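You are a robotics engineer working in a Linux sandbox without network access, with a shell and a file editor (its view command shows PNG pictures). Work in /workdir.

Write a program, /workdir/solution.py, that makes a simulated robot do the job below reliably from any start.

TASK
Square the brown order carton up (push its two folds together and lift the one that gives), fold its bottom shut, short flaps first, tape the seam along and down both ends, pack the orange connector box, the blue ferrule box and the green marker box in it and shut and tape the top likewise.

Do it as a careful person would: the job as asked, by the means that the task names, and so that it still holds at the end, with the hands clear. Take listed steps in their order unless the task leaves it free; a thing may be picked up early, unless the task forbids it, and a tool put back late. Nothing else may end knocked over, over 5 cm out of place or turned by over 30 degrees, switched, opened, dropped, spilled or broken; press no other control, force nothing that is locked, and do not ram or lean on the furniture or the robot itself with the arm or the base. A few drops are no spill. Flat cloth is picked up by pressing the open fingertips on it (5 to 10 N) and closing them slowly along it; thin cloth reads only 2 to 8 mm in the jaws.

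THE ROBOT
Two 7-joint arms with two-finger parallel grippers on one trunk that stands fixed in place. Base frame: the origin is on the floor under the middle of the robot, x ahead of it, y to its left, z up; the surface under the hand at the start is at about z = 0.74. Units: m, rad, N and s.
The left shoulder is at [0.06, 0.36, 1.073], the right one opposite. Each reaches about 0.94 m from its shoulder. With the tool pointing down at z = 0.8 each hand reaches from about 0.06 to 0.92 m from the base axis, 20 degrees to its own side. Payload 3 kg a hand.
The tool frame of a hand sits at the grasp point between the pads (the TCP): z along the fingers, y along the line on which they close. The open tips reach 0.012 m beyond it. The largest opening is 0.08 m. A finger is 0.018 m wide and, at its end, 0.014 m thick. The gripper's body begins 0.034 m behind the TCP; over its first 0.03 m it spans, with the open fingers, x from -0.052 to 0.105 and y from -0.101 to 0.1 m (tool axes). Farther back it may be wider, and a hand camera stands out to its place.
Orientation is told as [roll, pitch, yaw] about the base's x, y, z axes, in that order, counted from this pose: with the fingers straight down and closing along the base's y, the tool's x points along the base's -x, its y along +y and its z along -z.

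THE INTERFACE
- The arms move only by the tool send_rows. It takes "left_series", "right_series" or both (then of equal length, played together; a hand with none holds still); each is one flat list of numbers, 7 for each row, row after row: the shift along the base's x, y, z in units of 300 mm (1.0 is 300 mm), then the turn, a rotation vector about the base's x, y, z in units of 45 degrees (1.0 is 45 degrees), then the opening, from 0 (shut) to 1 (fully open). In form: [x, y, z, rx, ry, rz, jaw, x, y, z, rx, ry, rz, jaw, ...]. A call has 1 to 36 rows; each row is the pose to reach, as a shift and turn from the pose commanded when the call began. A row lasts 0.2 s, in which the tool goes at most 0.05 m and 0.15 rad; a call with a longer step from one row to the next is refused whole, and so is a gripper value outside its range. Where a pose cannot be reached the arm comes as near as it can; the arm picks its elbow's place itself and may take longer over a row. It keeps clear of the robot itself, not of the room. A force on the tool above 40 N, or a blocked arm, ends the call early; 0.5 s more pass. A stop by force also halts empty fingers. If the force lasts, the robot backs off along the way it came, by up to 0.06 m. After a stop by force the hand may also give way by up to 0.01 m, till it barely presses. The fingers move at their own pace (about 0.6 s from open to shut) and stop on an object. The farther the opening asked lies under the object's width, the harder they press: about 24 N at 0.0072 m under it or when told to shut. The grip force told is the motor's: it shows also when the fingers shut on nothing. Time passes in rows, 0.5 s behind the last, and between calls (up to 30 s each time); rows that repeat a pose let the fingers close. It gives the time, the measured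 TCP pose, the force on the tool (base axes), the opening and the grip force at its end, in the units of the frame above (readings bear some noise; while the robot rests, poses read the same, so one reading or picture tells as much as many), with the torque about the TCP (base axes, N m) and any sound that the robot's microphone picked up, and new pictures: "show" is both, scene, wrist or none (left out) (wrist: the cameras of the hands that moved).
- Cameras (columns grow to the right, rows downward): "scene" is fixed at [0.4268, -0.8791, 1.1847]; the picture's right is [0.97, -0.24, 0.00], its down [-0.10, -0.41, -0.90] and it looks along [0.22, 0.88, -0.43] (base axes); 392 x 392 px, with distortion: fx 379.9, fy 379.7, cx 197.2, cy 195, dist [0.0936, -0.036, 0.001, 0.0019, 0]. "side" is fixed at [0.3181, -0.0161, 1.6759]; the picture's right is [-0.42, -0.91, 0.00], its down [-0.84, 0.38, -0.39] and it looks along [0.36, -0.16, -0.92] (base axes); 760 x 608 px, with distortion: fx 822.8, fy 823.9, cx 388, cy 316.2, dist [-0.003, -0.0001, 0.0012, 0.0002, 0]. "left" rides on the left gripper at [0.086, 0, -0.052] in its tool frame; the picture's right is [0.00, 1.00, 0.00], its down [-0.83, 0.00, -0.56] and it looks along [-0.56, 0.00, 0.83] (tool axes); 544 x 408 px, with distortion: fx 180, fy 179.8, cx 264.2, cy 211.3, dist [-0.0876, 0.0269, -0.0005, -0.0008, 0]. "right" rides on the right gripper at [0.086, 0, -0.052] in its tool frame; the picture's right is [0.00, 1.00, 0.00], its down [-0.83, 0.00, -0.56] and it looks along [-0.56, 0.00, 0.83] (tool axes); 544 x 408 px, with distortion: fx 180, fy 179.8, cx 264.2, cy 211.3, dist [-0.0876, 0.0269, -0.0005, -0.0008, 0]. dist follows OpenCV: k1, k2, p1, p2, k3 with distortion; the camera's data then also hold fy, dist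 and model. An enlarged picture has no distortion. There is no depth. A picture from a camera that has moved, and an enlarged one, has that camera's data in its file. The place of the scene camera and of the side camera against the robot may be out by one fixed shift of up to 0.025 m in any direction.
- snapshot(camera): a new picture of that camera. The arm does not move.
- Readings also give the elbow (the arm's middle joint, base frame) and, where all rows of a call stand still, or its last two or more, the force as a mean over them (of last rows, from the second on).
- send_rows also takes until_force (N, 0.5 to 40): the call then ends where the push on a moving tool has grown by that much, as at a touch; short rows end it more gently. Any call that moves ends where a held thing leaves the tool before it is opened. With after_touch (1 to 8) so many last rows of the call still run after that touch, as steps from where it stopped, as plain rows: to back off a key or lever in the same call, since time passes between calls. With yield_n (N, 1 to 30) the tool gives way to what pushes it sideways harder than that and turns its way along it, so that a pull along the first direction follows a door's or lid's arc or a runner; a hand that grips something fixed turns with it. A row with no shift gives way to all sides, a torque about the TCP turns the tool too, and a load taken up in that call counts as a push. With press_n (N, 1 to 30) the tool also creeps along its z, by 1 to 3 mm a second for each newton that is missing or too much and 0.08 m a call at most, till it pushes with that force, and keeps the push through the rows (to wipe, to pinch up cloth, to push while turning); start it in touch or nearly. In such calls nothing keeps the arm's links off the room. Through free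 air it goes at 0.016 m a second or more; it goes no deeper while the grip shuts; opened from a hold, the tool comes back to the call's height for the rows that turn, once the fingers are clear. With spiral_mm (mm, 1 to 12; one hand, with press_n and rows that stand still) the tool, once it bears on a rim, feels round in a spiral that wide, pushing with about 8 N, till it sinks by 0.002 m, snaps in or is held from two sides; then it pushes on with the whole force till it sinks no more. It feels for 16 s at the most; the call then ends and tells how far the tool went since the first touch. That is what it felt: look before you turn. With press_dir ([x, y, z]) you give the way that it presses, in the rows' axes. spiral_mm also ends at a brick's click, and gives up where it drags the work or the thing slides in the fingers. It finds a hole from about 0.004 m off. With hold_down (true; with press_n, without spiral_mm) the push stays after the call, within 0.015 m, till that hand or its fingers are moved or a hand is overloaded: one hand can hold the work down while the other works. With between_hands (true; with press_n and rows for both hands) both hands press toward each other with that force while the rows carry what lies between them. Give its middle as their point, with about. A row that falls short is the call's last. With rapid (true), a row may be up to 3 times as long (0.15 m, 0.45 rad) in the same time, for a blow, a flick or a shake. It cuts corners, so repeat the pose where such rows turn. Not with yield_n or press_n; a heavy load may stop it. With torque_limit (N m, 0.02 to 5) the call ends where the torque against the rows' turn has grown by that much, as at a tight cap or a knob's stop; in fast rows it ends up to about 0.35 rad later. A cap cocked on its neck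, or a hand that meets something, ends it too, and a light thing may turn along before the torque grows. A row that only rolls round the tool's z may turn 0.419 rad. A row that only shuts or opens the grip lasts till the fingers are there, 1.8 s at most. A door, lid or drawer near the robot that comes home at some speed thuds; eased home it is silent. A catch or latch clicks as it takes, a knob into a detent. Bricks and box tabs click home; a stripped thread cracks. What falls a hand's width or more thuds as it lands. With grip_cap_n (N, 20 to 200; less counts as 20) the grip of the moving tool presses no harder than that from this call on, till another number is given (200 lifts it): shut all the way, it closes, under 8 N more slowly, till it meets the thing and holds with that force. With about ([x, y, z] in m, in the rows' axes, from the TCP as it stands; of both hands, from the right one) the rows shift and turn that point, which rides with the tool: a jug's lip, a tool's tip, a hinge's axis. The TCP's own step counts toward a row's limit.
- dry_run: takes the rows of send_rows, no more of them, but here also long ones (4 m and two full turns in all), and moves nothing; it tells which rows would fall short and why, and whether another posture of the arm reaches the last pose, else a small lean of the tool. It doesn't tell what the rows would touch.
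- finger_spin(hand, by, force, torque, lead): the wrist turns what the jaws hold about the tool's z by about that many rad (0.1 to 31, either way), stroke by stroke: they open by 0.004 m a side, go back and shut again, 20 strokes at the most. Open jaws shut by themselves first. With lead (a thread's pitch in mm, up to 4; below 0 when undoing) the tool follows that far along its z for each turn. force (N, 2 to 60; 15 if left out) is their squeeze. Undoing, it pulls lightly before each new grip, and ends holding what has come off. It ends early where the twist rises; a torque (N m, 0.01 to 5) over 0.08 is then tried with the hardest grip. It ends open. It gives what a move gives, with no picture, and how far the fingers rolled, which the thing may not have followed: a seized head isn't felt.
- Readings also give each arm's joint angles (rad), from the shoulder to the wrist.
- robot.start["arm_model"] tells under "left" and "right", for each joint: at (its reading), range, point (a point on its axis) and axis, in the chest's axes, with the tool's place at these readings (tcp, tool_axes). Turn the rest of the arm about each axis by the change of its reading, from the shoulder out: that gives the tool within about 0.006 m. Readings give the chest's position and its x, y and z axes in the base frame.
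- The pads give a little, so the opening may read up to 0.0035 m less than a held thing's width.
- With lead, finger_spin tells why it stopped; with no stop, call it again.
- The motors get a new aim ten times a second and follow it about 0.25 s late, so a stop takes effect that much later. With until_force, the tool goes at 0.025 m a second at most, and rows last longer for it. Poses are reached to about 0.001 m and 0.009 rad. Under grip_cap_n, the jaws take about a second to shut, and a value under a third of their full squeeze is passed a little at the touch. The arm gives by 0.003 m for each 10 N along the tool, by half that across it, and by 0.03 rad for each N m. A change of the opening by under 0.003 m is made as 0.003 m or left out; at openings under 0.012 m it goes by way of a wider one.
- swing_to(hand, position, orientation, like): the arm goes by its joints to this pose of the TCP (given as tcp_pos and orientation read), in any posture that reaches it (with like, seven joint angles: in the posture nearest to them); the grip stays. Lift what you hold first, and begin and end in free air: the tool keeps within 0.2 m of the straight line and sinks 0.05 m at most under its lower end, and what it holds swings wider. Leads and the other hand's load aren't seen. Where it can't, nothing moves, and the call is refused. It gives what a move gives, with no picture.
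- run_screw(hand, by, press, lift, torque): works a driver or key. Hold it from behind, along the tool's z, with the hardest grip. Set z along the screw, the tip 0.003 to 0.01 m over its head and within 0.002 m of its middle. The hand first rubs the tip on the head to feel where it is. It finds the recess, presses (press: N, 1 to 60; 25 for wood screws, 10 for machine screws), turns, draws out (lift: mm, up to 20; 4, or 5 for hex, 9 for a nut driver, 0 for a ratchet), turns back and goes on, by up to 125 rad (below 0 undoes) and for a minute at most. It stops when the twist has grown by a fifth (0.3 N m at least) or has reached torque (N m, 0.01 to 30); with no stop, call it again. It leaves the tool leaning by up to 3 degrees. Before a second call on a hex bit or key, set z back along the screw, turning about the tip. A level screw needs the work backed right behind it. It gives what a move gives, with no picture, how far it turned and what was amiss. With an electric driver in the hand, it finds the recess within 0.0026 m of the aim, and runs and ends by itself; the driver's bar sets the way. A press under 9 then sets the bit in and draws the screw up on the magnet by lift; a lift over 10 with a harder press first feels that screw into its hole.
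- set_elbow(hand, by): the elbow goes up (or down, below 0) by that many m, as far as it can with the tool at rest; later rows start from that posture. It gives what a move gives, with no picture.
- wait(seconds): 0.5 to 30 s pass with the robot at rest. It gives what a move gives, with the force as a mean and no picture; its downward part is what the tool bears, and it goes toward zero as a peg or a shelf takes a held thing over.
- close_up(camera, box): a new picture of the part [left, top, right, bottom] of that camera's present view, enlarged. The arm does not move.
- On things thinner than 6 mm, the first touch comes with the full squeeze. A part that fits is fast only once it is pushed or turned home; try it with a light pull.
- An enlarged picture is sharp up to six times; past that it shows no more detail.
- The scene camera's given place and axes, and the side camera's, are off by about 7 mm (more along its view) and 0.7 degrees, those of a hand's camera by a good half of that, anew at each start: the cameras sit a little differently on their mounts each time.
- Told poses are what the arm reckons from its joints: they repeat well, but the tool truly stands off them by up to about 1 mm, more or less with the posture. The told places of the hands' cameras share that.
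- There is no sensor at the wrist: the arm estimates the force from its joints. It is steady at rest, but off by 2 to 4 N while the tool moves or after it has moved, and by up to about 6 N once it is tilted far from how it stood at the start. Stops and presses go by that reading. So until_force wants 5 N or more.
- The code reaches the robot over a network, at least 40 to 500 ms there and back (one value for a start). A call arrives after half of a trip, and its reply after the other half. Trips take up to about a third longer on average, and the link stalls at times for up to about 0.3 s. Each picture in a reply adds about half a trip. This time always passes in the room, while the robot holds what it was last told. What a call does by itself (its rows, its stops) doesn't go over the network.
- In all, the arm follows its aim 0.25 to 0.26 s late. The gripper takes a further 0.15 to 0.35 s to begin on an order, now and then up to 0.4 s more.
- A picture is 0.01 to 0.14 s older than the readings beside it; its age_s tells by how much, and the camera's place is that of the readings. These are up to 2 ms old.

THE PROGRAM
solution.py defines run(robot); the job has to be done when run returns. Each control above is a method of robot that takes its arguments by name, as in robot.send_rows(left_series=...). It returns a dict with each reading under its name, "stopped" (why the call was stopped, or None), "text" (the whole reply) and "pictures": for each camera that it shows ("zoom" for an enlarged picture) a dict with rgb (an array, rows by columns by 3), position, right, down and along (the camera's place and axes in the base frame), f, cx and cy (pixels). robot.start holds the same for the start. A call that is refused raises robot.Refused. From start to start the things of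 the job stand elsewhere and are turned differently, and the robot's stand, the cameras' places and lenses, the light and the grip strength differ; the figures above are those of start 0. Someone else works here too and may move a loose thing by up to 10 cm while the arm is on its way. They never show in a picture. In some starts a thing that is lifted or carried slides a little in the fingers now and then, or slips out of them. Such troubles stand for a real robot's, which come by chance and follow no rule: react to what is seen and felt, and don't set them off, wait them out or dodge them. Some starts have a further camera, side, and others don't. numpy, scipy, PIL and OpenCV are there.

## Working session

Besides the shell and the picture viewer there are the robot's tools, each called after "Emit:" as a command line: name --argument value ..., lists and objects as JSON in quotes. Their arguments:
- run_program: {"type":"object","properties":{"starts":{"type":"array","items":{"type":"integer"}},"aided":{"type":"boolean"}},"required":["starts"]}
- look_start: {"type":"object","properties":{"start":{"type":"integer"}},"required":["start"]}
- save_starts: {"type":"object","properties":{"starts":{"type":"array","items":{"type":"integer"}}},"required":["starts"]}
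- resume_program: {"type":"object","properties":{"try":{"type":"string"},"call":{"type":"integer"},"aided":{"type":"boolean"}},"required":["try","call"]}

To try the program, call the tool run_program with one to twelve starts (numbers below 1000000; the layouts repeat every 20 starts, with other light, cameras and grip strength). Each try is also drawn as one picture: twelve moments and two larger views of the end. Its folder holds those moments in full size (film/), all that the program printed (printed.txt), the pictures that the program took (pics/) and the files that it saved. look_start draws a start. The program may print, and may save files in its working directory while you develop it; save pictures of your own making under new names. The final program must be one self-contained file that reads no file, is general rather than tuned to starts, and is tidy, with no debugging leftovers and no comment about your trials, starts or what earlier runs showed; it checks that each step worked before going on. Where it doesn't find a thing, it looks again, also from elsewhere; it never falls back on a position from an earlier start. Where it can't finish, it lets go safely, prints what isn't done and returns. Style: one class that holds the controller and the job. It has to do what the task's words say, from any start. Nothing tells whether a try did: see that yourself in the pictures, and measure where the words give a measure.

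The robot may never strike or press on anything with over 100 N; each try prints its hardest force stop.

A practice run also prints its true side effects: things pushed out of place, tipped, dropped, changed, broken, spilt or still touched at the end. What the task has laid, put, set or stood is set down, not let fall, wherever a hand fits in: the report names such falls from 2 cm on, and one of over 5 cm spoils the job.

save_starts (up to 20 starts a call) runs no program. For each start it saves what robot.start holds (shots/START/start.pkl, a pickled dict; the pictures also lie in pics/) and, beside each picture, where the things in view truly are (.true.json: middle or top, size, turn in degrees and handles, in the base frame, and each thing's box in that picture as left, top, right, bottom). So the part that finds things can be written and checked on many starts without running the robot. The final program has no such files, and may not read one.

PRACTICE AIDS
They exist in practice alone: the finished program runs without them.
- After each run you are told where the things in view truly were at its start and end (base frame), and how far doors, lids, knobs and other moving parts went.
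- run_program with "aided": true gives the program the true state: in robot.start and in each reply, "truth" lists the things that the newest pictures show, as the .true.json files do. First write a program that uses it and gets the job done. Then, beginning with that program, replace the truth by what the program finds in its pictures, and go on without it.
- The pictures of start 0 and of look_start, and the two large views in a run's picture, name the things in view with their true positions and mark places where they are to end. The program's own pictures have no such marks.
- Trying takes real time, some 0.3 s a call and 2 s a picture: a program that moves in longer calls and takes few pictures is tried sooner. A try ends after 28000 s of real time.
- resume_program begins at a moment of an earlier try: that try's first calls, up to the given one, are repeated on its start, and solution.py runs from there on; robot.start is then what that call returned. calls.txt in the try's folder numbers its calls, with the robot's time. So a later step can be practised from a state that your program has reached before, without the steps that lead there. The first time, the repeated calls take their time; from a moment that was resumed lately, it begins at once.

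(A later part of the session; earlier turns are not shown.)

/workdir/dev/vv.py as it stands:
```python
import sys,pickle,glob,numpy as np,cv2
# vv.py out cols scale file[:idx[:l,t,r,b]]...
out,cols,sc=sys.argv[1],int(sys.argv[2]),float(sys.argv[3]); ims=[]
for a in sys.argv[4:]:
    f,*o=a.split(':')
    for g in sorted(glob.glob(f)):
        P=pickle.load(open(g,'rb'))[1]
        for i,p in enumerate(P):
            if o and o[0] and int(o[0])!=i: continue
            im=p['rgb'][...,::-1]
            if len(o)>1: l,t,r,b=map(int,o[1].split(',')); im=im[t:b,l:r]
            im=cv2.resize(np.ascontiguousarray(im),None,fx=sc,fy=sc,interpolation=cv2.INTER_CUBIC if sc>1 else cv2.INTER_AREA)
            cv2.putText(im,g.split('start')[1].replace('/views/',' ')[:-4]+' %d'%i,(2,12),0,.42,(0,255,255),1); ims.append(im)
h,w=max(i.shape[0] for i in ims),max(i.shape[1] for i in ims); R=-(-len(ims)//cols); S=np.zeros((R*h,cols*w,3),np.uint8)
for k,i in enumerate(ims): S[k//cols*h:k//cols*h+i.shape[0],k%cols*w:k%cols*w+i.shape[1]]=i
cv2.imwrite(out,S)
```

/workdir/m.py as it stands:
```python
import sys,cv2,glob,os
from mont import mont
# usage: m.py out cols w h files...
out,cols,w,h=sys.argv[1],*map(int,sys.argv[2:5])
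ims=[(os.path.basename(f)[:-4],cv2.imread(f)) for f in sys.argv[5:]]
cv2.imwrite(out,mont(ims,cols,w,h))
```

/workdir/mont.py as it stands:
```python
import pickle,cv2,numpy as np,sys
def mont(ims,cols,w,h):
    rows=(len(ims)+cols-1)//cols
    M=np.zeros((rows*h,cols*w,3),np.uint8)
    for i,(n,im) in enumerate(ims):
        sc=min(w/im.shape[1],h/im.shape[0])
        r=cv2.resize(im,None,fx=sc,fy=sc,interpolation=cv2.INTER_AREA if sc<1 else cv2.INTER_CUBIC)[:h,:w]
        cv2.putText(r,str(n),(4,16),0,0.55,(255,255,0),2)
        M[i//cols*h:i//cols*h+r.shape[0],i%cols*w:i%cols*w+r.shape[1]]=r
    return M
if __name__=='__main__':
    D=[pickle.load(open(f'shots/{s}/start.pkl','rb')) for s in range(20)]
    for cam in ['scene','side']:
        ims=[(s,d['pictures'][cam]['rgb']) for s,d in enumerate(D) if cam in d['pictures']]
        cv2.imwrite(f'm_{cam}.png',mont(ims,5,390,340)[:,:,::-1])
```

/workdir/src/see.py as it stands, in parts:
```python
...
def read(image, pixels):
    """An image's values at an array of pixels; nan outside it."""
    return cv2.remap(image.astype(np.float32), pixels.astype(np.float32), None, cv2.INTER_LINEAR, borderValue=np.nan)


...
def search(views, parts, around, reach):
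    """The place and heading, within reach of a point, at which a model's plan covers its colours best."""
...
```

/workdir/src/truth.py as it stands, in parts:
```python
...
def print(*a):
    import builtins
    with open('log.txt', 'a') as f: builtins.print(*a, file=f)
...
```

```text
start 111: the program ran to its end; ended at 907 s after 366 calls; force stops 0; side effects: none; picture: runs/050_start111/film.png
truly, at the start (base frame, m): brown order carton middle [0.415, -0.168, 0.742], turned -93.0 degrees; orange connector box middle [0.448, 0.033, 0.76], turned 50.0 degrees; brown order carton inside top [0.371, -0.165, 0.823], turned -93.0 degrees; blue ferrule box middle [0.587, 0.016, 0.758], turned -14.0 degrees; green marker box middle [0.337, 0.065, 0.756], turned -82.0 degrees; brown order carton back top flap middle [0.498, -0.332, 0.751], turned to 0.0 degrees (shut 90.0, open 0.0); brown order carton back wall middle [0.407, -0.327, 0.751], turned to 178.0 degrees (shut 90.0, open 0.0); brown order carton back bottom flap middle [0.316, -0.322, 0.751], turned to 0.0 degrees (shut 90.0, open 0.0); brown order carton front top flap middle [0.507, -0.172, 0.742], turned to 0.0 degrees (shut 90.0, open 0.0); brown order carton left top flap middle [0.504, -0.142, 0.748], turned to 0.0 degrees (shut 90.0, open 0.0); blue tape gun middle [0.612, -0.598, 0.769], turned 36.0 degrees; brown order carton left wall middle [0.417, -0.138, 0.748], turned to 2.0 degrees (shut 90.0, open 0.0); brown order carton front bottom flap middle [0.324, -0.163, 0.742], turned to 0.0 degrees (shut 90.0, open 0.0); brown order carton left bottom flap middle [0.33, -0.133, 0.748], turned to 0.0 degrees (shut 90.0, open 0.0)
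truly, at the end (base frame, m): brown order carton middle [0.485, 0.203, 0.792], turned 11.0 degrees; orange connector box middle [0.504, 0.114, 0.765], turned -79.0 degrees; brown order carton inside top [0.501, 0.123, 0.748], turned 11.0 degrees; blue ferrule box middle [0.567, 0.129, 0.765], turned 103.0 degrees; green marker box middle [0.429, 0.102, 0.763], turned 100.0 degrees; brown order carton front top flap middle [0.493, 0.163, 0.843], turned to 90.2 degrees (shut 90.0, open 0.0); brown order carton left top flap middle [0.434, 0.111, 0.839], turned to 89.9 degrees (shut 90.0, open 0.0); brown order carton back top flap middle [0.515, 0.084, 0.843], turned to 90.1 degrees (shut 90.0, open 0.0); brown order carton left wall middle [0.394, 0.102, 0.792], turned to 87.6 degrees (shut 90.0, open 0.0); brown order carton back wall middle [0.523, 0.044, 0.792], turned to 92.4 degrees (shut 90.0, open 0.0); brown order carton right top flap middle [0.574, 0.136, 0.839], turned to 89.9 degrees (shut 90.0, open 0.0); brown order carton left bottom flap middle [0.434, 0.111, 0.745], turned to 89.7 degrees (shut 90.0, open 0.0); brown order carton front bottom flap middle [0.493, 0.163, 0.742], turned to 90.0 degrees (shut 90.0, open 0.0); brown order carton back bottom flap middle [0.515, 0.084, 0.742], turned to 90.0 degrees (shut 90.0, open 0.0); brown order carton right wall middle [0.614, 0.145, 0.792], turned to 87.6 degrees (shut 90.0, open 0.0)
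truly, parts that move: brown order carton back top flap turns from 90 (shut) to 0 (open) degrees: 0 at the start, -44.3 to 90.3 on the way, 90.1 at the end; brown order carton back wall turns from 90 (shut) to 0 (open) degrees: 178 at the start, 90.4 to 178 on the way, 92.4 at the end; brown order carton back bottom flap turns from 90 (shut) to 0 (open) degrees: 0 at the start, -0.5 to 90.4 on the way, 90 at the end; brown order carton front top flap turns from 90 (shut) to 0 (open) degrees: 0 at the start, -44.2 to 90.3 on the way, 90.2 at the end; brown order carton left top flap turns from 90 (shut) to 0 (open) degrees: 0 at the start, -42.4 to 103 on the way, 89.9 at the end; brown order carton left wall turns from 90 (shut) to 0 (open) degrees: 2 at the start, 2 to 89.6 on the way, 87.6 at the end; brown order carton front bottom flap turns from 90 (shut) to 0 (open) degrees: 0 at the start, -0.5 to 90.4 on the way, 90 at the end; brown order carton left bottom flap turns from 90 (shut) to 0 (open) degrees: 0 at the start, 0 to 167.3 on the way, 89.7 at the end
```

```bash
cd /workdir; for d in runs/050_*; do echo "== $d $(tail -1 $d/log.txt | cut -c1-200)"; grep -h "left the tool\|taped False\|between False\|out of reach\|None cpu\|slipped\|force\|blocked" $d/log.txt | cut -c1-230; done
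```

```text
== runs/050_start100 Stopped: stopped in row 12 (left hand): the force on the tool passed its limit at 44 N (the readings are from after the stop); the commanded pose is now the measured one. Not done: tape the bottom, tu
#80 t185 tape_down<tape_near_half |l p[0.633 0.146 0.939] e[19.7  3.6 35.2] F[1. 2. 7.] |r p[0.211 0.064 1.019] e[15.6  2.9 18.6] F[-0. -1. -7.] w21.8 g24 M[ 0.5  0.4 -0.2] stopped in row 12 (left hand): the force on the tool pass
#83 t198 let_go<<module> |l p[0.656 0.152 1.073] e[ -3.6  -0.2 -27.1] |r p[ 0.491 -0.648  1.1  ] left hand out of reach, approached as far as the arm can: row 13 (row 13: the arm is stretched; short by 0.023 m and 0.0 rad) 
Stopped: stopped in row 12 (left hand): the force on the tool passed its limit at 44 N (the readings are from after the stop); the commanded pose is now the measured one. Not done: tape the bottom, turn the carton over, pack the b
== runs/050_start101 The carton is packed and taped.
#209 t524 tape_down<tape_near_half |r p[0.283 0.067 0.958] e[-6.6 -1.  -4.6] F[-5. -1. -4.] w21.9 g42 M[-0.5  0.7 -0.3] right hand out of reach, approached as far as the arm can: row 5 (row 5: joint 6, 7 at its end (1 is at the sh
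== runs/050_start102 The carton is packed and taped.
    V26 taped False
== runs/050_start103 The carton is packed and taped.
    V8 between False [0.354 0.165] 42
#214 t496 tape_along<tape_near_half |r p[ 0.434 -0.294  0.873] e[  -5.9 -398.1 -195.8] w0.0 g34 M[-0.  0.  0.] stopped in row 6 (right hand): the held thing left the tool; the commanded pose is now the measured one
    V48 taped False
== runs/050_start104 The carton is packed and taped.
== runs/050_start105 The carton is packed and taped.
== runs/050_start106 The carton is packed and taped.
#24 t40 pick_box<park_box |l p[0.494 0.196 0.783] e[-0.  -0.1 22.3] stopped in row 3 (left hand): the force on the tool changed by as much as was asked; the commanded pose now li
== runs/050_start107 The carton is packed and taped.
#27 t54 carry_box<park_box |l p[0.641 0.325 0.792] e[  0.6   0.3 -68. ] F[-0.  1.  7.] w0.0 g23 M[ 0.  -0.3 -0. ] stopped in row 14 (left hand): the held thing left the tool; the commanded pose is now the measured one
#85 t205 tape_along<tape_near_half |r p[ 0.54  -0.437  0.843] e[ 110.  -548.5 -303.4] w0.0 g26 M[0.1 0.1 0.1] stopped in row 5 (right hand): the held thing left the tool; the commanded pose is now the measured one
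    V24 taped False
== runs/050_start108 The carton is packed and taped.
== runs/050_start109 The carton is packed and taped.
== runs/050_start110 The carton is packed and taped.
#162 t394 pick_box<pack_box |l p[0.797 0.325 0.794] e[-0.  -0.5 23.9] stopped in row 2 (left hand): the force on the tool changed by as much as was asked; the commanded pose now li
#167 t400 pick_box<pack_box |l p[0.797 0.326 0.794] e[-0.2  0.5 24.4] stopped in row 2 (left hand): the force on the tool changed by as much as was asked; the commanded pose now li
#172 t406 pick_box<pack_box |l p[0.798 0.324 0.794] e[ 0.3 -1.  23.7] stopped in row 2 (left hand): the force on the tool changed by as much as was asked; the commanded pose now li
#265 t629 tape_along<tape_near_half |r p[ 0.39  -0.536  0.834] e[ -54.2 -640.3 -235.4] w0.0 g33 M[ 0.   0.  -0.1] stopped in row 5 (right hand): the held thing left the tool; the commanded pose is now the measured one
    V54 taped False
#298 t707 lay_gun_down<put_gun_back |r p[ 0.402 -0.473  0.836] e[ 25.6 146.3 -52. ] w0.0 g33 M[-0.2  0.1  0. ] stopped in row 18 (right hand): the held thing left the tool; the commanded pose is now the measured one
    V62 taped False
#330 t760 tape_along<tape_near_half |r p[ 0.424 -0.339  0.873] e[ -23.5 -452.4 -196.4] w0.0 g32 M[-0.   0.2 -0.1] stopped in row 9 (right hand): the held thing left the tool; the commanded pose is now the measured one
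    V69 taped False
== runs/050_start111 The carton is packed and taped.
    V26 taped False
    V48 taped False
    V54 taped False
```

```bash
cd /workdir; cat dev/t18.py; sed -n '/^#7[0-9] /,$p' runs/050_start100/log.txt | cut -c1-250; python m.py v2.png 4 400 400 $(for d in runs/050_*; do ls $d/film/11_*; done)
```

```text
exec(open('/workdir/dev/t13.py').read().split('for run in')[0])
ims=[]
for run in sys.argv[1:]:
    run,*only=run.split(':')
    for l in open('/workdir/runs/%s/log.txt'%run):
        m=re.search(r'V(\d+) taped (\w+)',l)
        if not m or only and m[1] not in only[0].split(','): continue
        (tag,kind,pics,st,T,r),=load('%s/views/%03d_*'%(run,int(m[1]))); s=Off(); s.__dict__.update(st); s.pics=list(pics); s.overlook=lambda *a:V
        V=s.look(*HANDS); s.find_carton(90,90)
        top, ahead, left = s.axes(s.height)
        line = np.array([*(top - ahead * place for place in np.linspace(0, EDGE - 0.01, 12)),*(top - ahead * EDGE - Z * drop for drop in np.linspace(0.012, LEG - 0.012, 4))])
        w = sample(V[1:], 'warmth', line[:, None] + left * np.array([-0.009, 0.009, -0.05, 0.05])[:, None])
        print(tag[:10],m[2],s.near_half_taped(V[1:]),((w[:,:2].min(1)-w[:,2:].mean(1))*100).round().astype(int))
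        im=overlay(pics[1:],V[1:],[('card',placed(carton_model(s.height,0,90,90,90,90),*s.centre[:2],s.heading)[0][1])],tag[:10]+m[2])[0]; ims.append(im)
sheet(ims,5,310,330)
#71 t156 take_gun<tape_near_half |r p[ 0.491 -0.648  0.822] 
#72 t159 take_gun<tape_near_half |r p[ 0.49  -0.649  0.767] 
#73 t161 grip_handle<take_gun |r p[ 0.49  -0.648  0.767] w22.0 g24 M[0.1 0.  0.1] 
    V16 handle -2.8 mm -0.3 deg
#75 t168 tape_along<tape_near_half |r p[0.429 0.106 1.147] F[ 1. -1. -6.] w21.8 g24 M[ 0.4  0.3 -0. ] 
    V17 handle 3.0 mm 2.8 deg
#77 t169 tape_along<tape_near_half |r p[0.473 0.121 1.127] w21.8 g24 M[0.1 0.2 0.1] 
#78 t175 tape_along<tape_near_half |r p[0.393 0.104 1.12 ] e[  0.5   0.6 -11. ] w22.0 g25 M[1.  0.4 0.3] 
#79 t183 tape_down<tape_near_half |l p[0.627 0.146 0.941] e[0.8 0.5 3.2] F[-0. -1.  9.] |r p[0.237 0.07  1.058] e[-0.7  0.2 -5.6] F[ 0. -0. -6.] w21.8 g24 M[0.3 0.4 0. ] 
#80 t185 tape_down<tape_near_half |l p[0.633 0.146 0.939] e[19.7  3.6 35.2] F[1. 2. 7.] |r p[0.211 0.064 1.019] e[15.6  2.9 18.6] F[-0. -1. -7.] w21.8 g24 M[ 0.5  0.4 -0.2] stopped in row 12 (left hand): the force on the tool passed its limit at 44 N
#81 t187 let_go<<module> |r p[0.212 0.064 1.07 ] F[ 1. -0. -8.] w21.8 g24 M[0.6 0.5 0.1] 
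#82 t194 lay_gun_down<put_gun_back |r p[ 0.493 -0.647  0.882] 
#83 t198 let_go<<module> |l p[0.656 0.152 1.073] e[ -3.6  -0.2 -27.1] |r p[ 0.491 -0.648  1.1  ] left hand out of reach, approached as far as the arm can: row 13 (row 13: the arm is stretched; short by 0.023 m and 0.0 rad) 
Stopped: stopped in row 12 (left hand): the force on the tool passed its limit at 44 N (the readings are from after the stop); the commanded pose is now the measured one. Not done: tape the bottom, turn the carton over, pack the boxes, fold the top, 
```

View /workdir/v2.png

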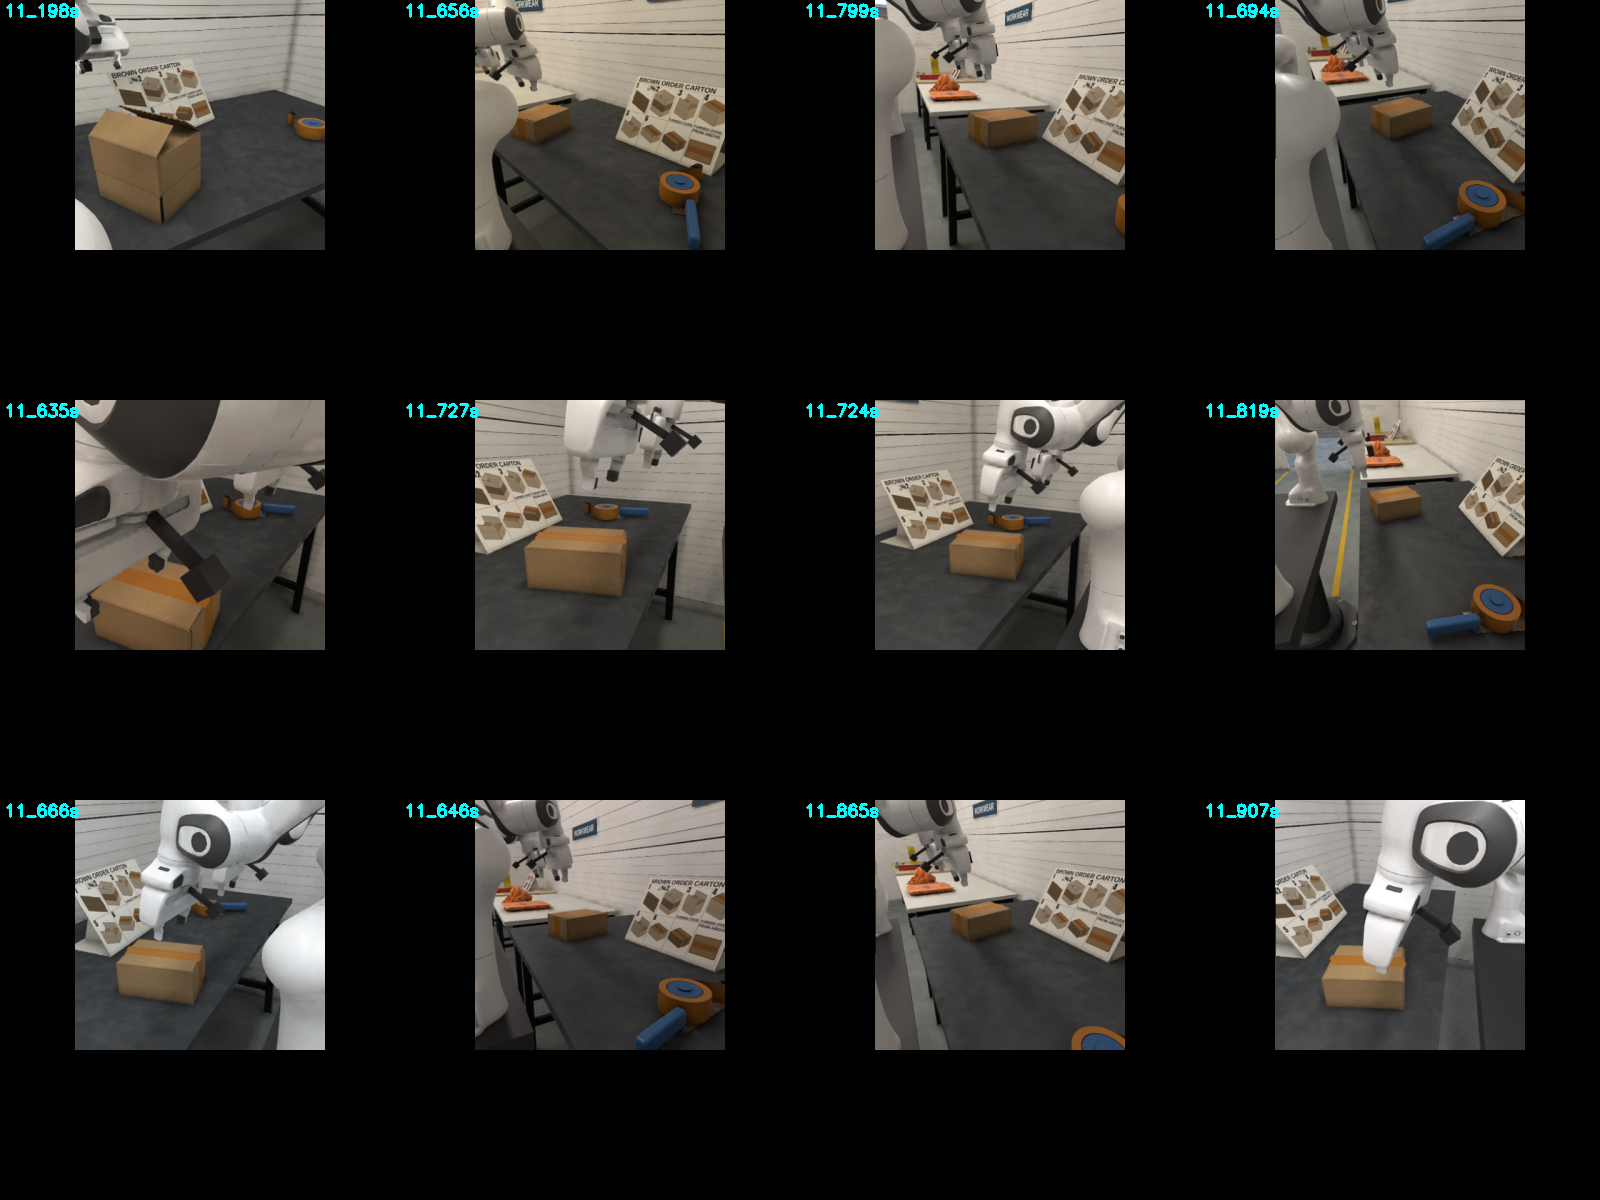

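```bash
cd /workdir; python dev/t18.py 050_start102:26,32 050_start111:26,32,48,54,60 050_start110:62,69 050_start101; grep -h "taped" runs/050_start1{02,11,10}/log.txt | tr -d '\n'; echo; python m.py v2.png 4 392 392 $(ls runs/050_start100/film/{08,09,10,11}*); sed -n '/^#6[0-9] /,/^#71/p' runs/050_start100/log.txt | cut -c1-250
```

```text
050:102 02 False False [39 52 53 53 52 55 51 46 46 49 53 58 -7 -1 -4 -2]
050:111 02 False False [51 52 52 52 26 -1 -2 -1 -2 -1 -1  0  0  0  0  0]
050:111 04 False False [-49  -7   7   0   7  -3  -1   5   2  -6   2   1   4  -3  -1  -1]
050:111 05 False False [-33 -16  -7 -12   5   5   0  -5   0  -2  -2   2   1  -1  -1  -1]
050:111 06 True True [51 52 51 49 50 52 51 51 51 49 50 53 74 71 70 71]
050:110 06 False False [56 51 53 52 43 48 42 44 47 47 47 53  4  2  1 -3]
050:110 06 False False [51 54 50 43 48 51 49 49 47 46 50 56  8  0 -2 -4]
050:101 01 True True [55 56 58 54 54 51 48 50 52 52 45 59 72 68 72 71]
050:101 02 True True [56 56 51 54 56 52 52 55 50 49 60 57 91 74 82 85]
050:101 04 True True [51 49 56 53 52 50 46 52 51 47 49 52 83 80 82 75]
050:101 05 True True [54 51 54 53 49 54 48 51 45 44 49 52 81 74 80 79]
    V19 taped True    V26 taped False    V31 taped True    V48 taped True    V55 taped TrueThe carton is packed and taped.    V19 taped True    V26 taped False    V31 taped True    V48 taped False    V54 taped False    V60 taped True    V67 taped TrueThe carton is packed and taped.    V20 taped True    V27 taped True    V47 taped True    V54 taped False    V62 taped False    V69 taped False    V74 taped TrueThe carton is packed and taped.
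#60 t128 fold_bottom<<module> |l p[0.654 0.154 1.031] |r p[0.324 0.083 1.031] 
#61 t136 press_long_flaps<fold_bottom |l p[0.469 0.213 1.053] |r p[0.509 0.022 1.053] 
#62 t139 overlook<find_carton |l p[0.44  0.288 1.155] |r p[ 0.439 -0.052  1.156] 
    V14 carton [0.486 0.116] 12.1 d[-3. -2.] 0.1 [-3. 90. 44. 90. 43.] cpu0.1
       flaps [90. 44. 90. 43.] 
#66 t144 tape_near_half<tape |r p[ 0.45  -0.279  1.081] 
#68 t151 hold_flaps<tape_near_half |l p[0.582 0.136 0.938] e[ 0.3 -0.2  5. ] F[-2.  0. 14.] 
#69 t154 over_gun<take_gun |r p[ 0.49  -0.646  0.938] 
    V15 gun side 1 [ 0.523 -0.617] 23 [ 0.523 -0.617] 23
#71 t156 take_gun<tape_near_half |r p[ 0.491 -0.648  0.822] 
```

View /workdir/v.png

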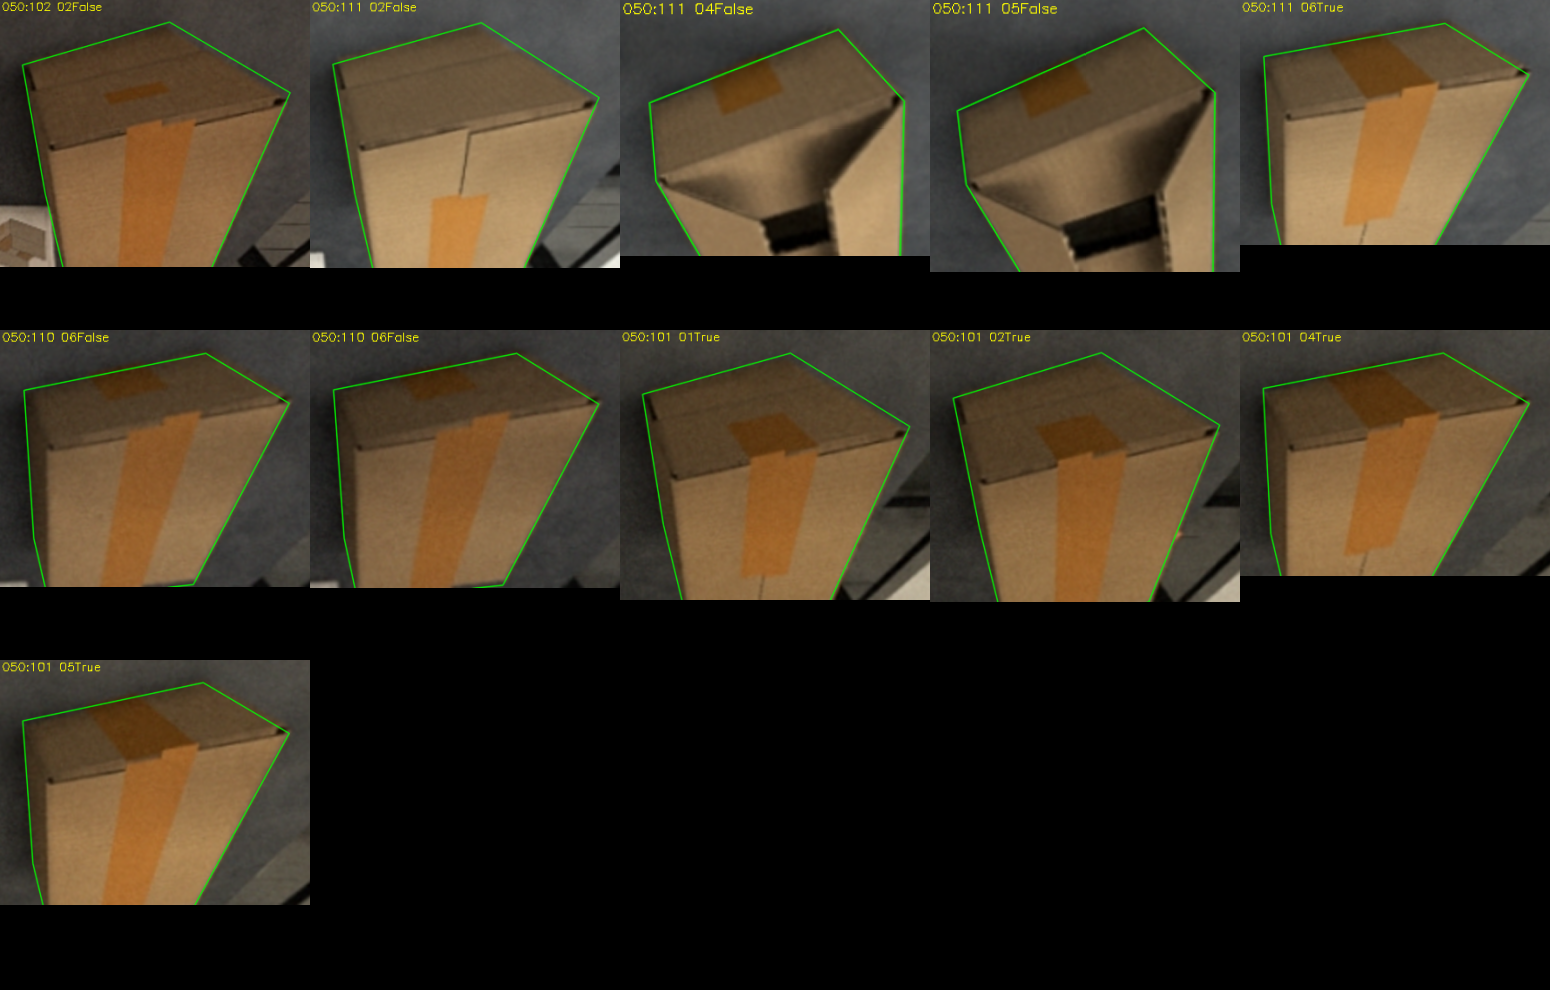

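View /workdir/v2.png

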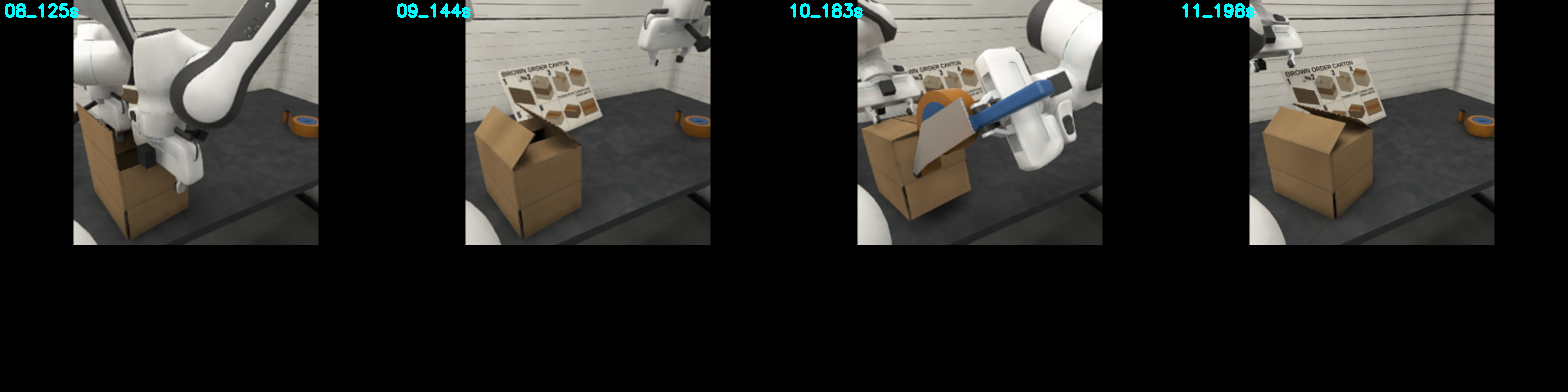

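```bash
cd /workdir; cat > dev/t20.py <<'E'
import sys,re,glob
for d in sorted(sum((glob.glob('/workdir/runs/'+a) for a in sys.argv[1:]),[])):
    L=open(d+'/log.txt').read().split('\n'); cur=None
    for l in L:
        if 'hold_flaps' in l: cur=dict(hold=re.search(r' e\[(.*?)\]',l),h=[],a=[],d=[])
        if cur is None: continue
        m=re.search(r'handle (\S+) mm (\S+) deg',l)
        if m: cur['h'].append((float(m[1]),float(m[2])))
        if l.startswith('#') and l.split()[2].startswith('tape_along'): cur['a'].append(l)
        if l.startswith('#') and l.split()[2].startswith('tape_down'): cur['d'].append(l)
        m=re.search(r'V(\d+) taped (\w+)',l)
        if m or l.startswith('Stopped'):
            def E(l,h='r'):
                s=l.split('|'+h)[1].split('|')[0] if '|'+h in l else ''; e=re.search(r' e\[(.*?)\]',s); return [float(x) for x in e[1].split()] if e else [0,0,0]
            if len(cur['h'])==2 and len(cur['d'])>1:
                h=cur['h']; D=cur['d']; g=re.search(r' g(\d+)',cur['a'][0])[1]
                print(d.split('start')[1],cur['a'][0].split()[0],'g'+g,'h0 %4.1f %4.1f dh %4.1f %4.1f'%(*h[0],h[1][0]-h[0][0],h[1][1]-h[0][1]),'touch %4.1f press %5.1f'%(E(cur['a'][-2])[2],E(cur['a'][-1])[2]),
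                  'corner %4.1f %4.1f'%(E(D[0])[0],E(D[0])[2]),'wall %5.1f'%(E(D[3])[0] if len(D)>3 else 0),'n%d'%len(D),'snap%s'%[i for i,x in enumerate(D) if 'snap' in x],m[2] if m else 'STOP')
            cur=None
E
python dev/t20.py '050_*'; sed -n '/^#9[0-9] /,/V26 taped/p' runs/050_start111/log.txt | tail -26 | cut -c1-220
```

```text
100 #75 g24 h0 -2.8 -0.3 dh  5.8  3.1 touch  0.0 press -11.0 corner -0.7 -5.6 wall   0.0 n2 snap[] STOP
101 #75 g42 h0 -2.0 -0.6 dh -1.8  0.2 touch  0.0 press  -8.7 corner -0.3 -4.9 wall   9.0 n6 snap[4] True
101 #114 g42 h0 -2.5 -0.5 dh -1.4  0.0 touch  0.0 press  -9.3 corner  0.5 -2.8 wall  10.0 n6 snap[4] True
101 #201 g42 h0 -2.3 -0.5 dh -0.7 -0.4 touch  0.0 press -10.6 corner -0.8 -2.8 wall   6.1 n6 snap[4] True
101 #243 g42 h0 -2.3 -1.0 dh -0.8 -0.2 touch  0.0 press -11.0 corner -1.4 -4.5 wall   7.1 n6 snap[4] True
102 #77 g34 h0 -1.9  0.2 dh  0.5 -1.0 touch  0.0 press -11.4 corner -1.4 -3.4 wall  13.2 n6 snap[4] True
102 #118 g34 h0 -2.8  0.1 dh  2.3 -1.7 touch  0.0 press -10.9 corner -0.7 -5.5 wall  11.5 n6 snap[4] False
102 #147 g34 h0 -2.6  0.2 dh  2.0 -1.8 touch  0.0 press -11.7 corner -1.2 -4.1 wall  10.6 n6 snap[4] True
102 #234 g34 h0 -3.0 -0.0 dh  3.5 -0.7 touch  0.0 press -12.8 corner  0.1 -3.4 wall  11.6 n6 snap[3, 4] True
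102 #275 g34 h0 -2.6 -0.0 dh  2.6 -0.2 touch  0.0 press -13.4 corner -1.1 -4.3 wall   8.2 n6 snap[4] True
103 #85 g43 h0 -4.5 -0.3 dh -1.8  0.7 touch  0.0 press -10.2 corner -0.5 -5.4 wall  13.5 n6 snap[4] True
103 #126 g43 h0 -3.8 -0.4 dh -1.6  0.1 touch -0.6 press -10.0 corner  0.0 -5.0 wall  12.6 n6 snap[4] True
103 #245 g43 h0 -3.2 -0.3 dh -1.8  0.2 touch  0.0 press -12.5 corner -1.1 -4.5 wall   9.7 n6 snap[4] True
103 #284 g43 h0 -4.6 -0.7 dh -1.1  0.1 touch  0.0 press -12.5 corner -0.0 -2.6 wall   9.4 n6 snap[4] True
104 #76 g42 h0 -1.7 -0.8 dh -5.2  1.1 touch  0.0 press -10.6 corner -0.2 -3.5 wall   9.2 n6 snap[4] True
104 #116 g42 h0 -1.9 -0.6 dh -5.3  1.1 touch  0.0 press -10.6 corner -1.5 -4.4 wall  10.6 n6 snap[4] True
104 #202 g42 h0 -3.0 -0.2 dh -4.9  0.6 touch  0.0 press -12.0 corner -0.8 -3.1 wall   7.9 n6 snap[4] True
104 #243 g42 h0 -3.0 -0.7 dh -4.8  0.9 touch  0.0 press -11.5 corner -1.5 -3.7 wall   7.6 n6 snap[4] True
105 #76 g22 h0 -3.9 -0.6 dh -2.8  0.8 touch  0.0 press -12.7 corner -0.0 -5.8 wall  28.2 n6 snap[4] True
105 #115 g22 h0 -3.6 -0.2 dh -1.2  0.6 touch  0.0 press -12.6 corner -0.5 -4.4 wall  32.8 n6 snap[4] True
105 #203 g22 h0 -3.7 -0.4 dh -1.2  6.8 touch  0.0 press -14.7 corner -0.1 -4.1 wall  28.1 n6 snap[3, 4] True
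105 #244 g22 h0 -4.0 -0.6 dh -2.5  1.0 touch  0.0 press -13.3 corner -1.4 -5.5 wall  27.0 n6 snap[3, 4] True
106 #82 g27 h0 -0.9 -0.2 dh  0.1 -2.7 touch  0.0 press -10.3 corner -1.0 -4.5 wall  19.9 n6 snap[4] True
106 #121 g27 h0 -2.2  0.1 dh  1.8 -1.8 touch  0.0 press -10.6 corner  0.1 -3.6 wall  23.9 n6 snap[4] True
106 #209 g27 h0 -2.4 -0.4 dh  0.5 -1.0 touch  0.0 press -12.9 corner -0.5 -3.4 wall  18.9 n6 snap[3, 4] True
106 #250 g27 h0 -1.8 -0.3 dh  1.8  0.3 touch  0.0 press -12.0 corner -1.7 -3.9 wall  18.8 n6 snap[3, 4] True
107 #117 g38 h0 -1.9 -0.3 dh -2.6  4.2 touch  0.0 press -13.8 corner -1.2 -5.3 wall  10.1 n6 snap[4] True
107 #157 g38 h0 -1.8  0.1 dh -4.1  0.4 touch  0.0 press -13.1 corner -1.1 -6.2 wall   9.5 n6 snap[4] True
107 #246 g37 h0 -1.5 -0.2 dh -3.2  0.3 touch  0.0 press -15.1 corner -0.8 -5.4 wall   8.7 n6 snap[4] True
107 #287 g38 h0 -1.9 -0.4 dh -3.7  0.3 touch  0.0 press -15.1 corner -0.8 -5.2 wall   7.5 n6 snap[4] True
108 #76 g25 h0 -0.7 -0.2 dh -2.9  0.8 touch  0.0 press -13.0 corner -0.6 -3.6 wall  26.5 n6 snap[4] True
108 #116 g25 h0 -0.9 -0.1 dh -2.9  0.9 touch  0.0 press -12.0 corner -0.6 -3.6 wall  25.3 n6 snap[4] True
108 #204 g25 h0 -2.0  0.3 dh -3.1  0.6 touch  0.0 press -14.4 corner -0.1 -2.9 wall  26.0 n6 snap[3, 4] True
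108 #245 g25 h0 -1.4 -0.2 dh -2.5  1.1 touch  0.0 press -14.3 corner -0.3 -4.1 wall  25.3 n6 snap[3, 4] True
109 #77 g43 h0 -2.9 -0.1 dh -3.1 -0.3 touch  0.0 press -10.7 corner -1.8 -3.4 wall   8.5 n6 snap[4] True
109 #117 g42 h0 -2.5 -0.3 dh -2.6 -0.1 touch  0.0 press -11.1 corner -1.0 -6.0 wall   7.6 n6 snap[4] True
109 #206 g42 h0 -2.4 -0.3 dh -2.9  0.1 touch  0.0 press -12.5 corner -0.9 -6.7 wall   5.4 n6 snap[4] True
109 #247 g43 h0 -2.3 -0.3 dh -3.0  0.0 touch  0.0 press -11.4 corner -2.1 -7.0 wall   5.5 n6 snap[4] True
110 #82 g43 h0 -2.5  0.2 dh -1.0  0.1 touch  0.0 press  -8.4 corner -0.4 -2.8 wall  10.8 n6 snap[4] True
110 #122 g43 h0 -3.0  0.1 dh -2.4  0.3 touch  0.0 press  -9.6 corner -0.6 -2.4 wall  10.3 n6 snap[4] True
110 #224 g43 h0 -4.0  0.1 dh -2.1 -0.3 touch  0.0 press -10.3 corner  0.2 -2.5 wall   7.2 n6 snap[4] True
110 #288 g43 h0 -3.6 -0.0 dh -1.5 -0.2 touch  0.0 press  -9.8 corner  0.6 -1.3 wall   8.1 n6 snap[4] False
110 #362 g43 h0 -3.3 -0.1 dh -1.6  0.1 touch  0.0 press -10.1 corner -0.6 -2.9 wall   6.5 n6 snap[4] True
111 #77 g24 h0 -1.1 -0.3 dh -3.1  4.4 touch  0.0 press  -9.8 corner -0.6 -3.1 wall  20.5 n6 snap[4] True
111 #117 g24 h0 -1.3 -0.1 dh -2.6  3.7 touch  0.0 press  -9.8 corner -0.5 -3.1 wall  20.8 n8 snap[] False
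111 #148 g24 h0 -1.4 -0.5 dh -3.1  6.0 touch  0.0 press -10.1 corner  0.1 -2.5 wall  17.2 n6 snap[4] True
111 #234 g24 h0 -1.2 -0.3 dh  0.3  3.5 touch  0.0 press -13.6 corner  0.2 -1.5 wall  17.2 n8 snap[] False
111 #270 g24 h0 -0.9 -0.1 dh -0.8 -6.6 touch  0.0 press -20.8 corner -0.3 -2.4 wall  10.7 n8 snap[] False
111 #306 g24 h0 -1.5 -0.1 dh -2.2  1.3 touch  0.0 press -10.9 corner -0.4 -2.9 wall  17.1 n6 snap[3, 4] True
111 #347 g24 h0 -0.9 -0.4 dh -2.0  7.4 touch  0.0 press -11.4 corner -1.3 -4.2 wall  16.3 n6 snap[3, 4] True
    V22 gun side 1 [ 0.615 -0.6  ] 37 [ 0.615 -0.6  ] 37
#113 t258 take_gun<tape_near_half |r p[ 0.591 -0.639  0.823] 
#114 t261 take_gun<tape_near_half |r p[ 0.591 -0.638  0.768] 
#115 t263 grip_handle<take_gun |r p[ 0.591 -0.638  0.767] w22.0 g24 M[-0.  -0.3 -0.2] 
    V23 handle -1.3 mm -0.1 deg
#117 t270 tape_along<tape_near_half |r p[0.443 0.108 1.148] w21.9 g24 M[-0.7  0.2 -0.2] 
    V24 handle -3.9 mm 3.6 deg
#119 t271 tape_along<tape_near_half |r p[0.487 0.116 1.128] w21.9 g24 M[-0.4  0.2 -0.1] 
#120 t277 tape_along<tape_near_half |r p[0.408 0.098 1.122] e[ 0.4  0.3 -9.8] F[ 2. -3.  7.] w22.0 g24 M[-0.6 -0.2 -0.1] 
#121 t285 tape_down<tape_near_half |l p[0.638 0.155 0.94 ] |r p[0.255 0.059 1.065] e[-0.5 -0.5 -3.1] F[ 0. -5. -1.] w21.9 g24 M[-0.5  0.2 -0.2] 
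#122 t289 tape_down<tape_near_half |l p[0.625 0.152 0.904] |r p[0.21  0.049 0.998] e[-0.3 -0.1 -2.8] w21.9 g24 M[-0.6  0.2 -0.2] 
#123 t290 tape_down<tape_near_half |r p[0.212 0.049 0.995] w21.9 g24 M[-0.6  0.1  0. ] 
#124 t294 tape_down<tape_near_half |r p[0.232 0.054 0.955] e[20.8  5.3 -0.7] F[-6. -5. -2.] w24.3 g24 M[-0.5  0.7 -0.1] 
#125 t296 tape_down<tape_near_half |r p[0.307 0.072 1.041] e[2.3 0.2 0.6] w24.3 g24 M[-0.6  0.6 -0.2] 
#126 t297 tape_down<tape_near_half |r p[0.329 0.078 1.054] e[1.2 0.7 3.1] F[-6. -6.  5.] w24.9 g24 M[-0.7  0.8 -0. ] 
#127 t298 tape_down<tape_near_half |r p[0.352 0.085 1.063] e[0.9 1.3 3.9] F[-8. -6.  8.] w25.8 g24 M[-0.7  0.7 -0.3] 
#128 t302 tape_down<tape_near_half |l p[0.638 0.156 1.028] |r p[ 0.406 -0.079  1.119] e[3.2 0.4 0.9] w21.9 g24 M[-0.4  0.1 -0.1] 
#129 t309 lay_gun_down<put_gun_back |r p[ 0.589 -0.637  0.889] 
#130 t310 over_gun<gun_is_home |r p[ 0.588 -0.637  0.937] 
    V25 gun side 1 [ 0.614 -0.598] 36 [ 0.614 -0.598] 36
#132 t313 tape_near_half<tape |r p[ 0.45  -0.28   1.079] 
#133 t318 overlook<find_carton |l p[0.382 0.284 1.092] |r p[ 0.373 -0.06   1.094] 
#134 t319 overlook<find_carton |l p[0.369 0.291 1.095] |r p[ 0.369 -0.049  1.095] 
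    V26 carton [0.504 0.125] 16.4 d[5. 4.] 2.5 [-3. 90. 90. 90. 90.] cpu0.1
       flaps [90. 90. 90. 90.] 
    V26 taped False
```

```bash
cd /workdir; cat mk.sh dev/replay.py; ls dev; sed -n '72,82p' runs/050_start100/calls.txt | cut -c1-200; python dev/vv.py v.png 3 1 'runs/050_start100/views/01[67]*' 'runs/050_start111/views/0{24,46,52}*' runs/050_start111/views/024* runs/050_start111/views/046* runs/050_start111/views/052* runs/050_start101/views/017*
```

```text
#!/bin/bash
# usage: [R="'012_start18',13"] mk.sh files...
cd /workdir; (cat "$@"; echo "RESUME=(${R})"; cat dev/replay.py) > solution.py; python3 -m py_compile solution.py

import os as _os, pickle as _pk, time as _tm
class _Rec:
    """Development only: records every reply; with RESUME it feeds the recorded ones back first."""
    def __init__(s,robot):
        s.rb=robot; s.Refused=robot.Refused; s.i=0; s.upto=0
        _os.makedirs('rep',exist_ok=True)
        if RESUME:
            s.src='/workdir/runs/'+RESUME[0]+'/rep/'; s.upto=RESUME[1]
            s.start=s.old(0)
        else:
            s.start=robot.start; s.put(0,('start',robot.start))
    def old(s,i):
        f=_os.path.realpath(s.src+'%d.pkl'%i); _os.symlink(f,'rep/%d.pkl'%i)
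        s.name,r=_pk.load(open(f,'rb'))
        if isinstance(r,dict) and 'left_tcp_pos' in r: s.rd=r
        return r
    def put(s,i,r): _pk.dump(r,open('rep/%d.pkl'%i,'wb'))
    def __getattr__(s,name):
        def call(**kw):
            s.i+=1
            if s.i<=s.upto:
                r=s.old(s.i)
                if s.name!=name: raise RuntimeError('replay out of step at %d: %s vs %s'%(s.i,s.name,name))
                if s.i==s.upto:
                    print('======== live from here',s.i)
                    if hasattr(type(s.rb),'load'): s.rb.load(s.rd); s.rb.n=s.i
            else:
                try: r=getattr(s.rb,name)(**kw)
                except s.Refused as e: r=('refused',str(e))
                s.put(s.i,(name,r))
            if isinstance(r,tuple): raise s.Refused(r[1])
            return r
        return call
_run=run
def run(robot):
    try: _run(_Rec(robot))
    except Exception:
        import traceback; print('Traceback',traceback.format_exc()[-700:])
base.py
cap.py
cap_038_start38.pkl
e1.py
e2.py
e2_keep.py
g1.py
ikfit.py
kin.py
lay.py
mock.py
old
p1.py
p10.py
p1t.py
p2.py
p3.py
p4.py
p5.py
p6.py
p7.py
p8.py
p9.py
ref.pkl
ref2.pkl
rep.py
replay.py
s0.py
s1.py
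s2.py
s3.pkl
s3.py
s4.py
s5.py
s6.py
see_masks.py
slips.py
t1.py
t10.py
t11.py
t12.py
t13.py
t14.py
t15.py
t16.py
t17.py
t18.py
t19.py
t2.py
t20.py
t3.py
t4.py
t5.py
t6.py
t7.py
t8.py
t9.py
tv.py
vv.py
x1.py
x2.py
y1.py
y2.py
y3.py
72 159.1 s send_rows
73 160.8 s send_rows
74 160.9 s snapshot
75 167.5 s send_rows
76 167.6 s snapshot
77 169.0 s send_rows
78 174.8 s send_rows
79 182.6 s send_rows
80 185.4 s send_rows
81 186.8 s send_rows
82 193.8 s send_rows
```

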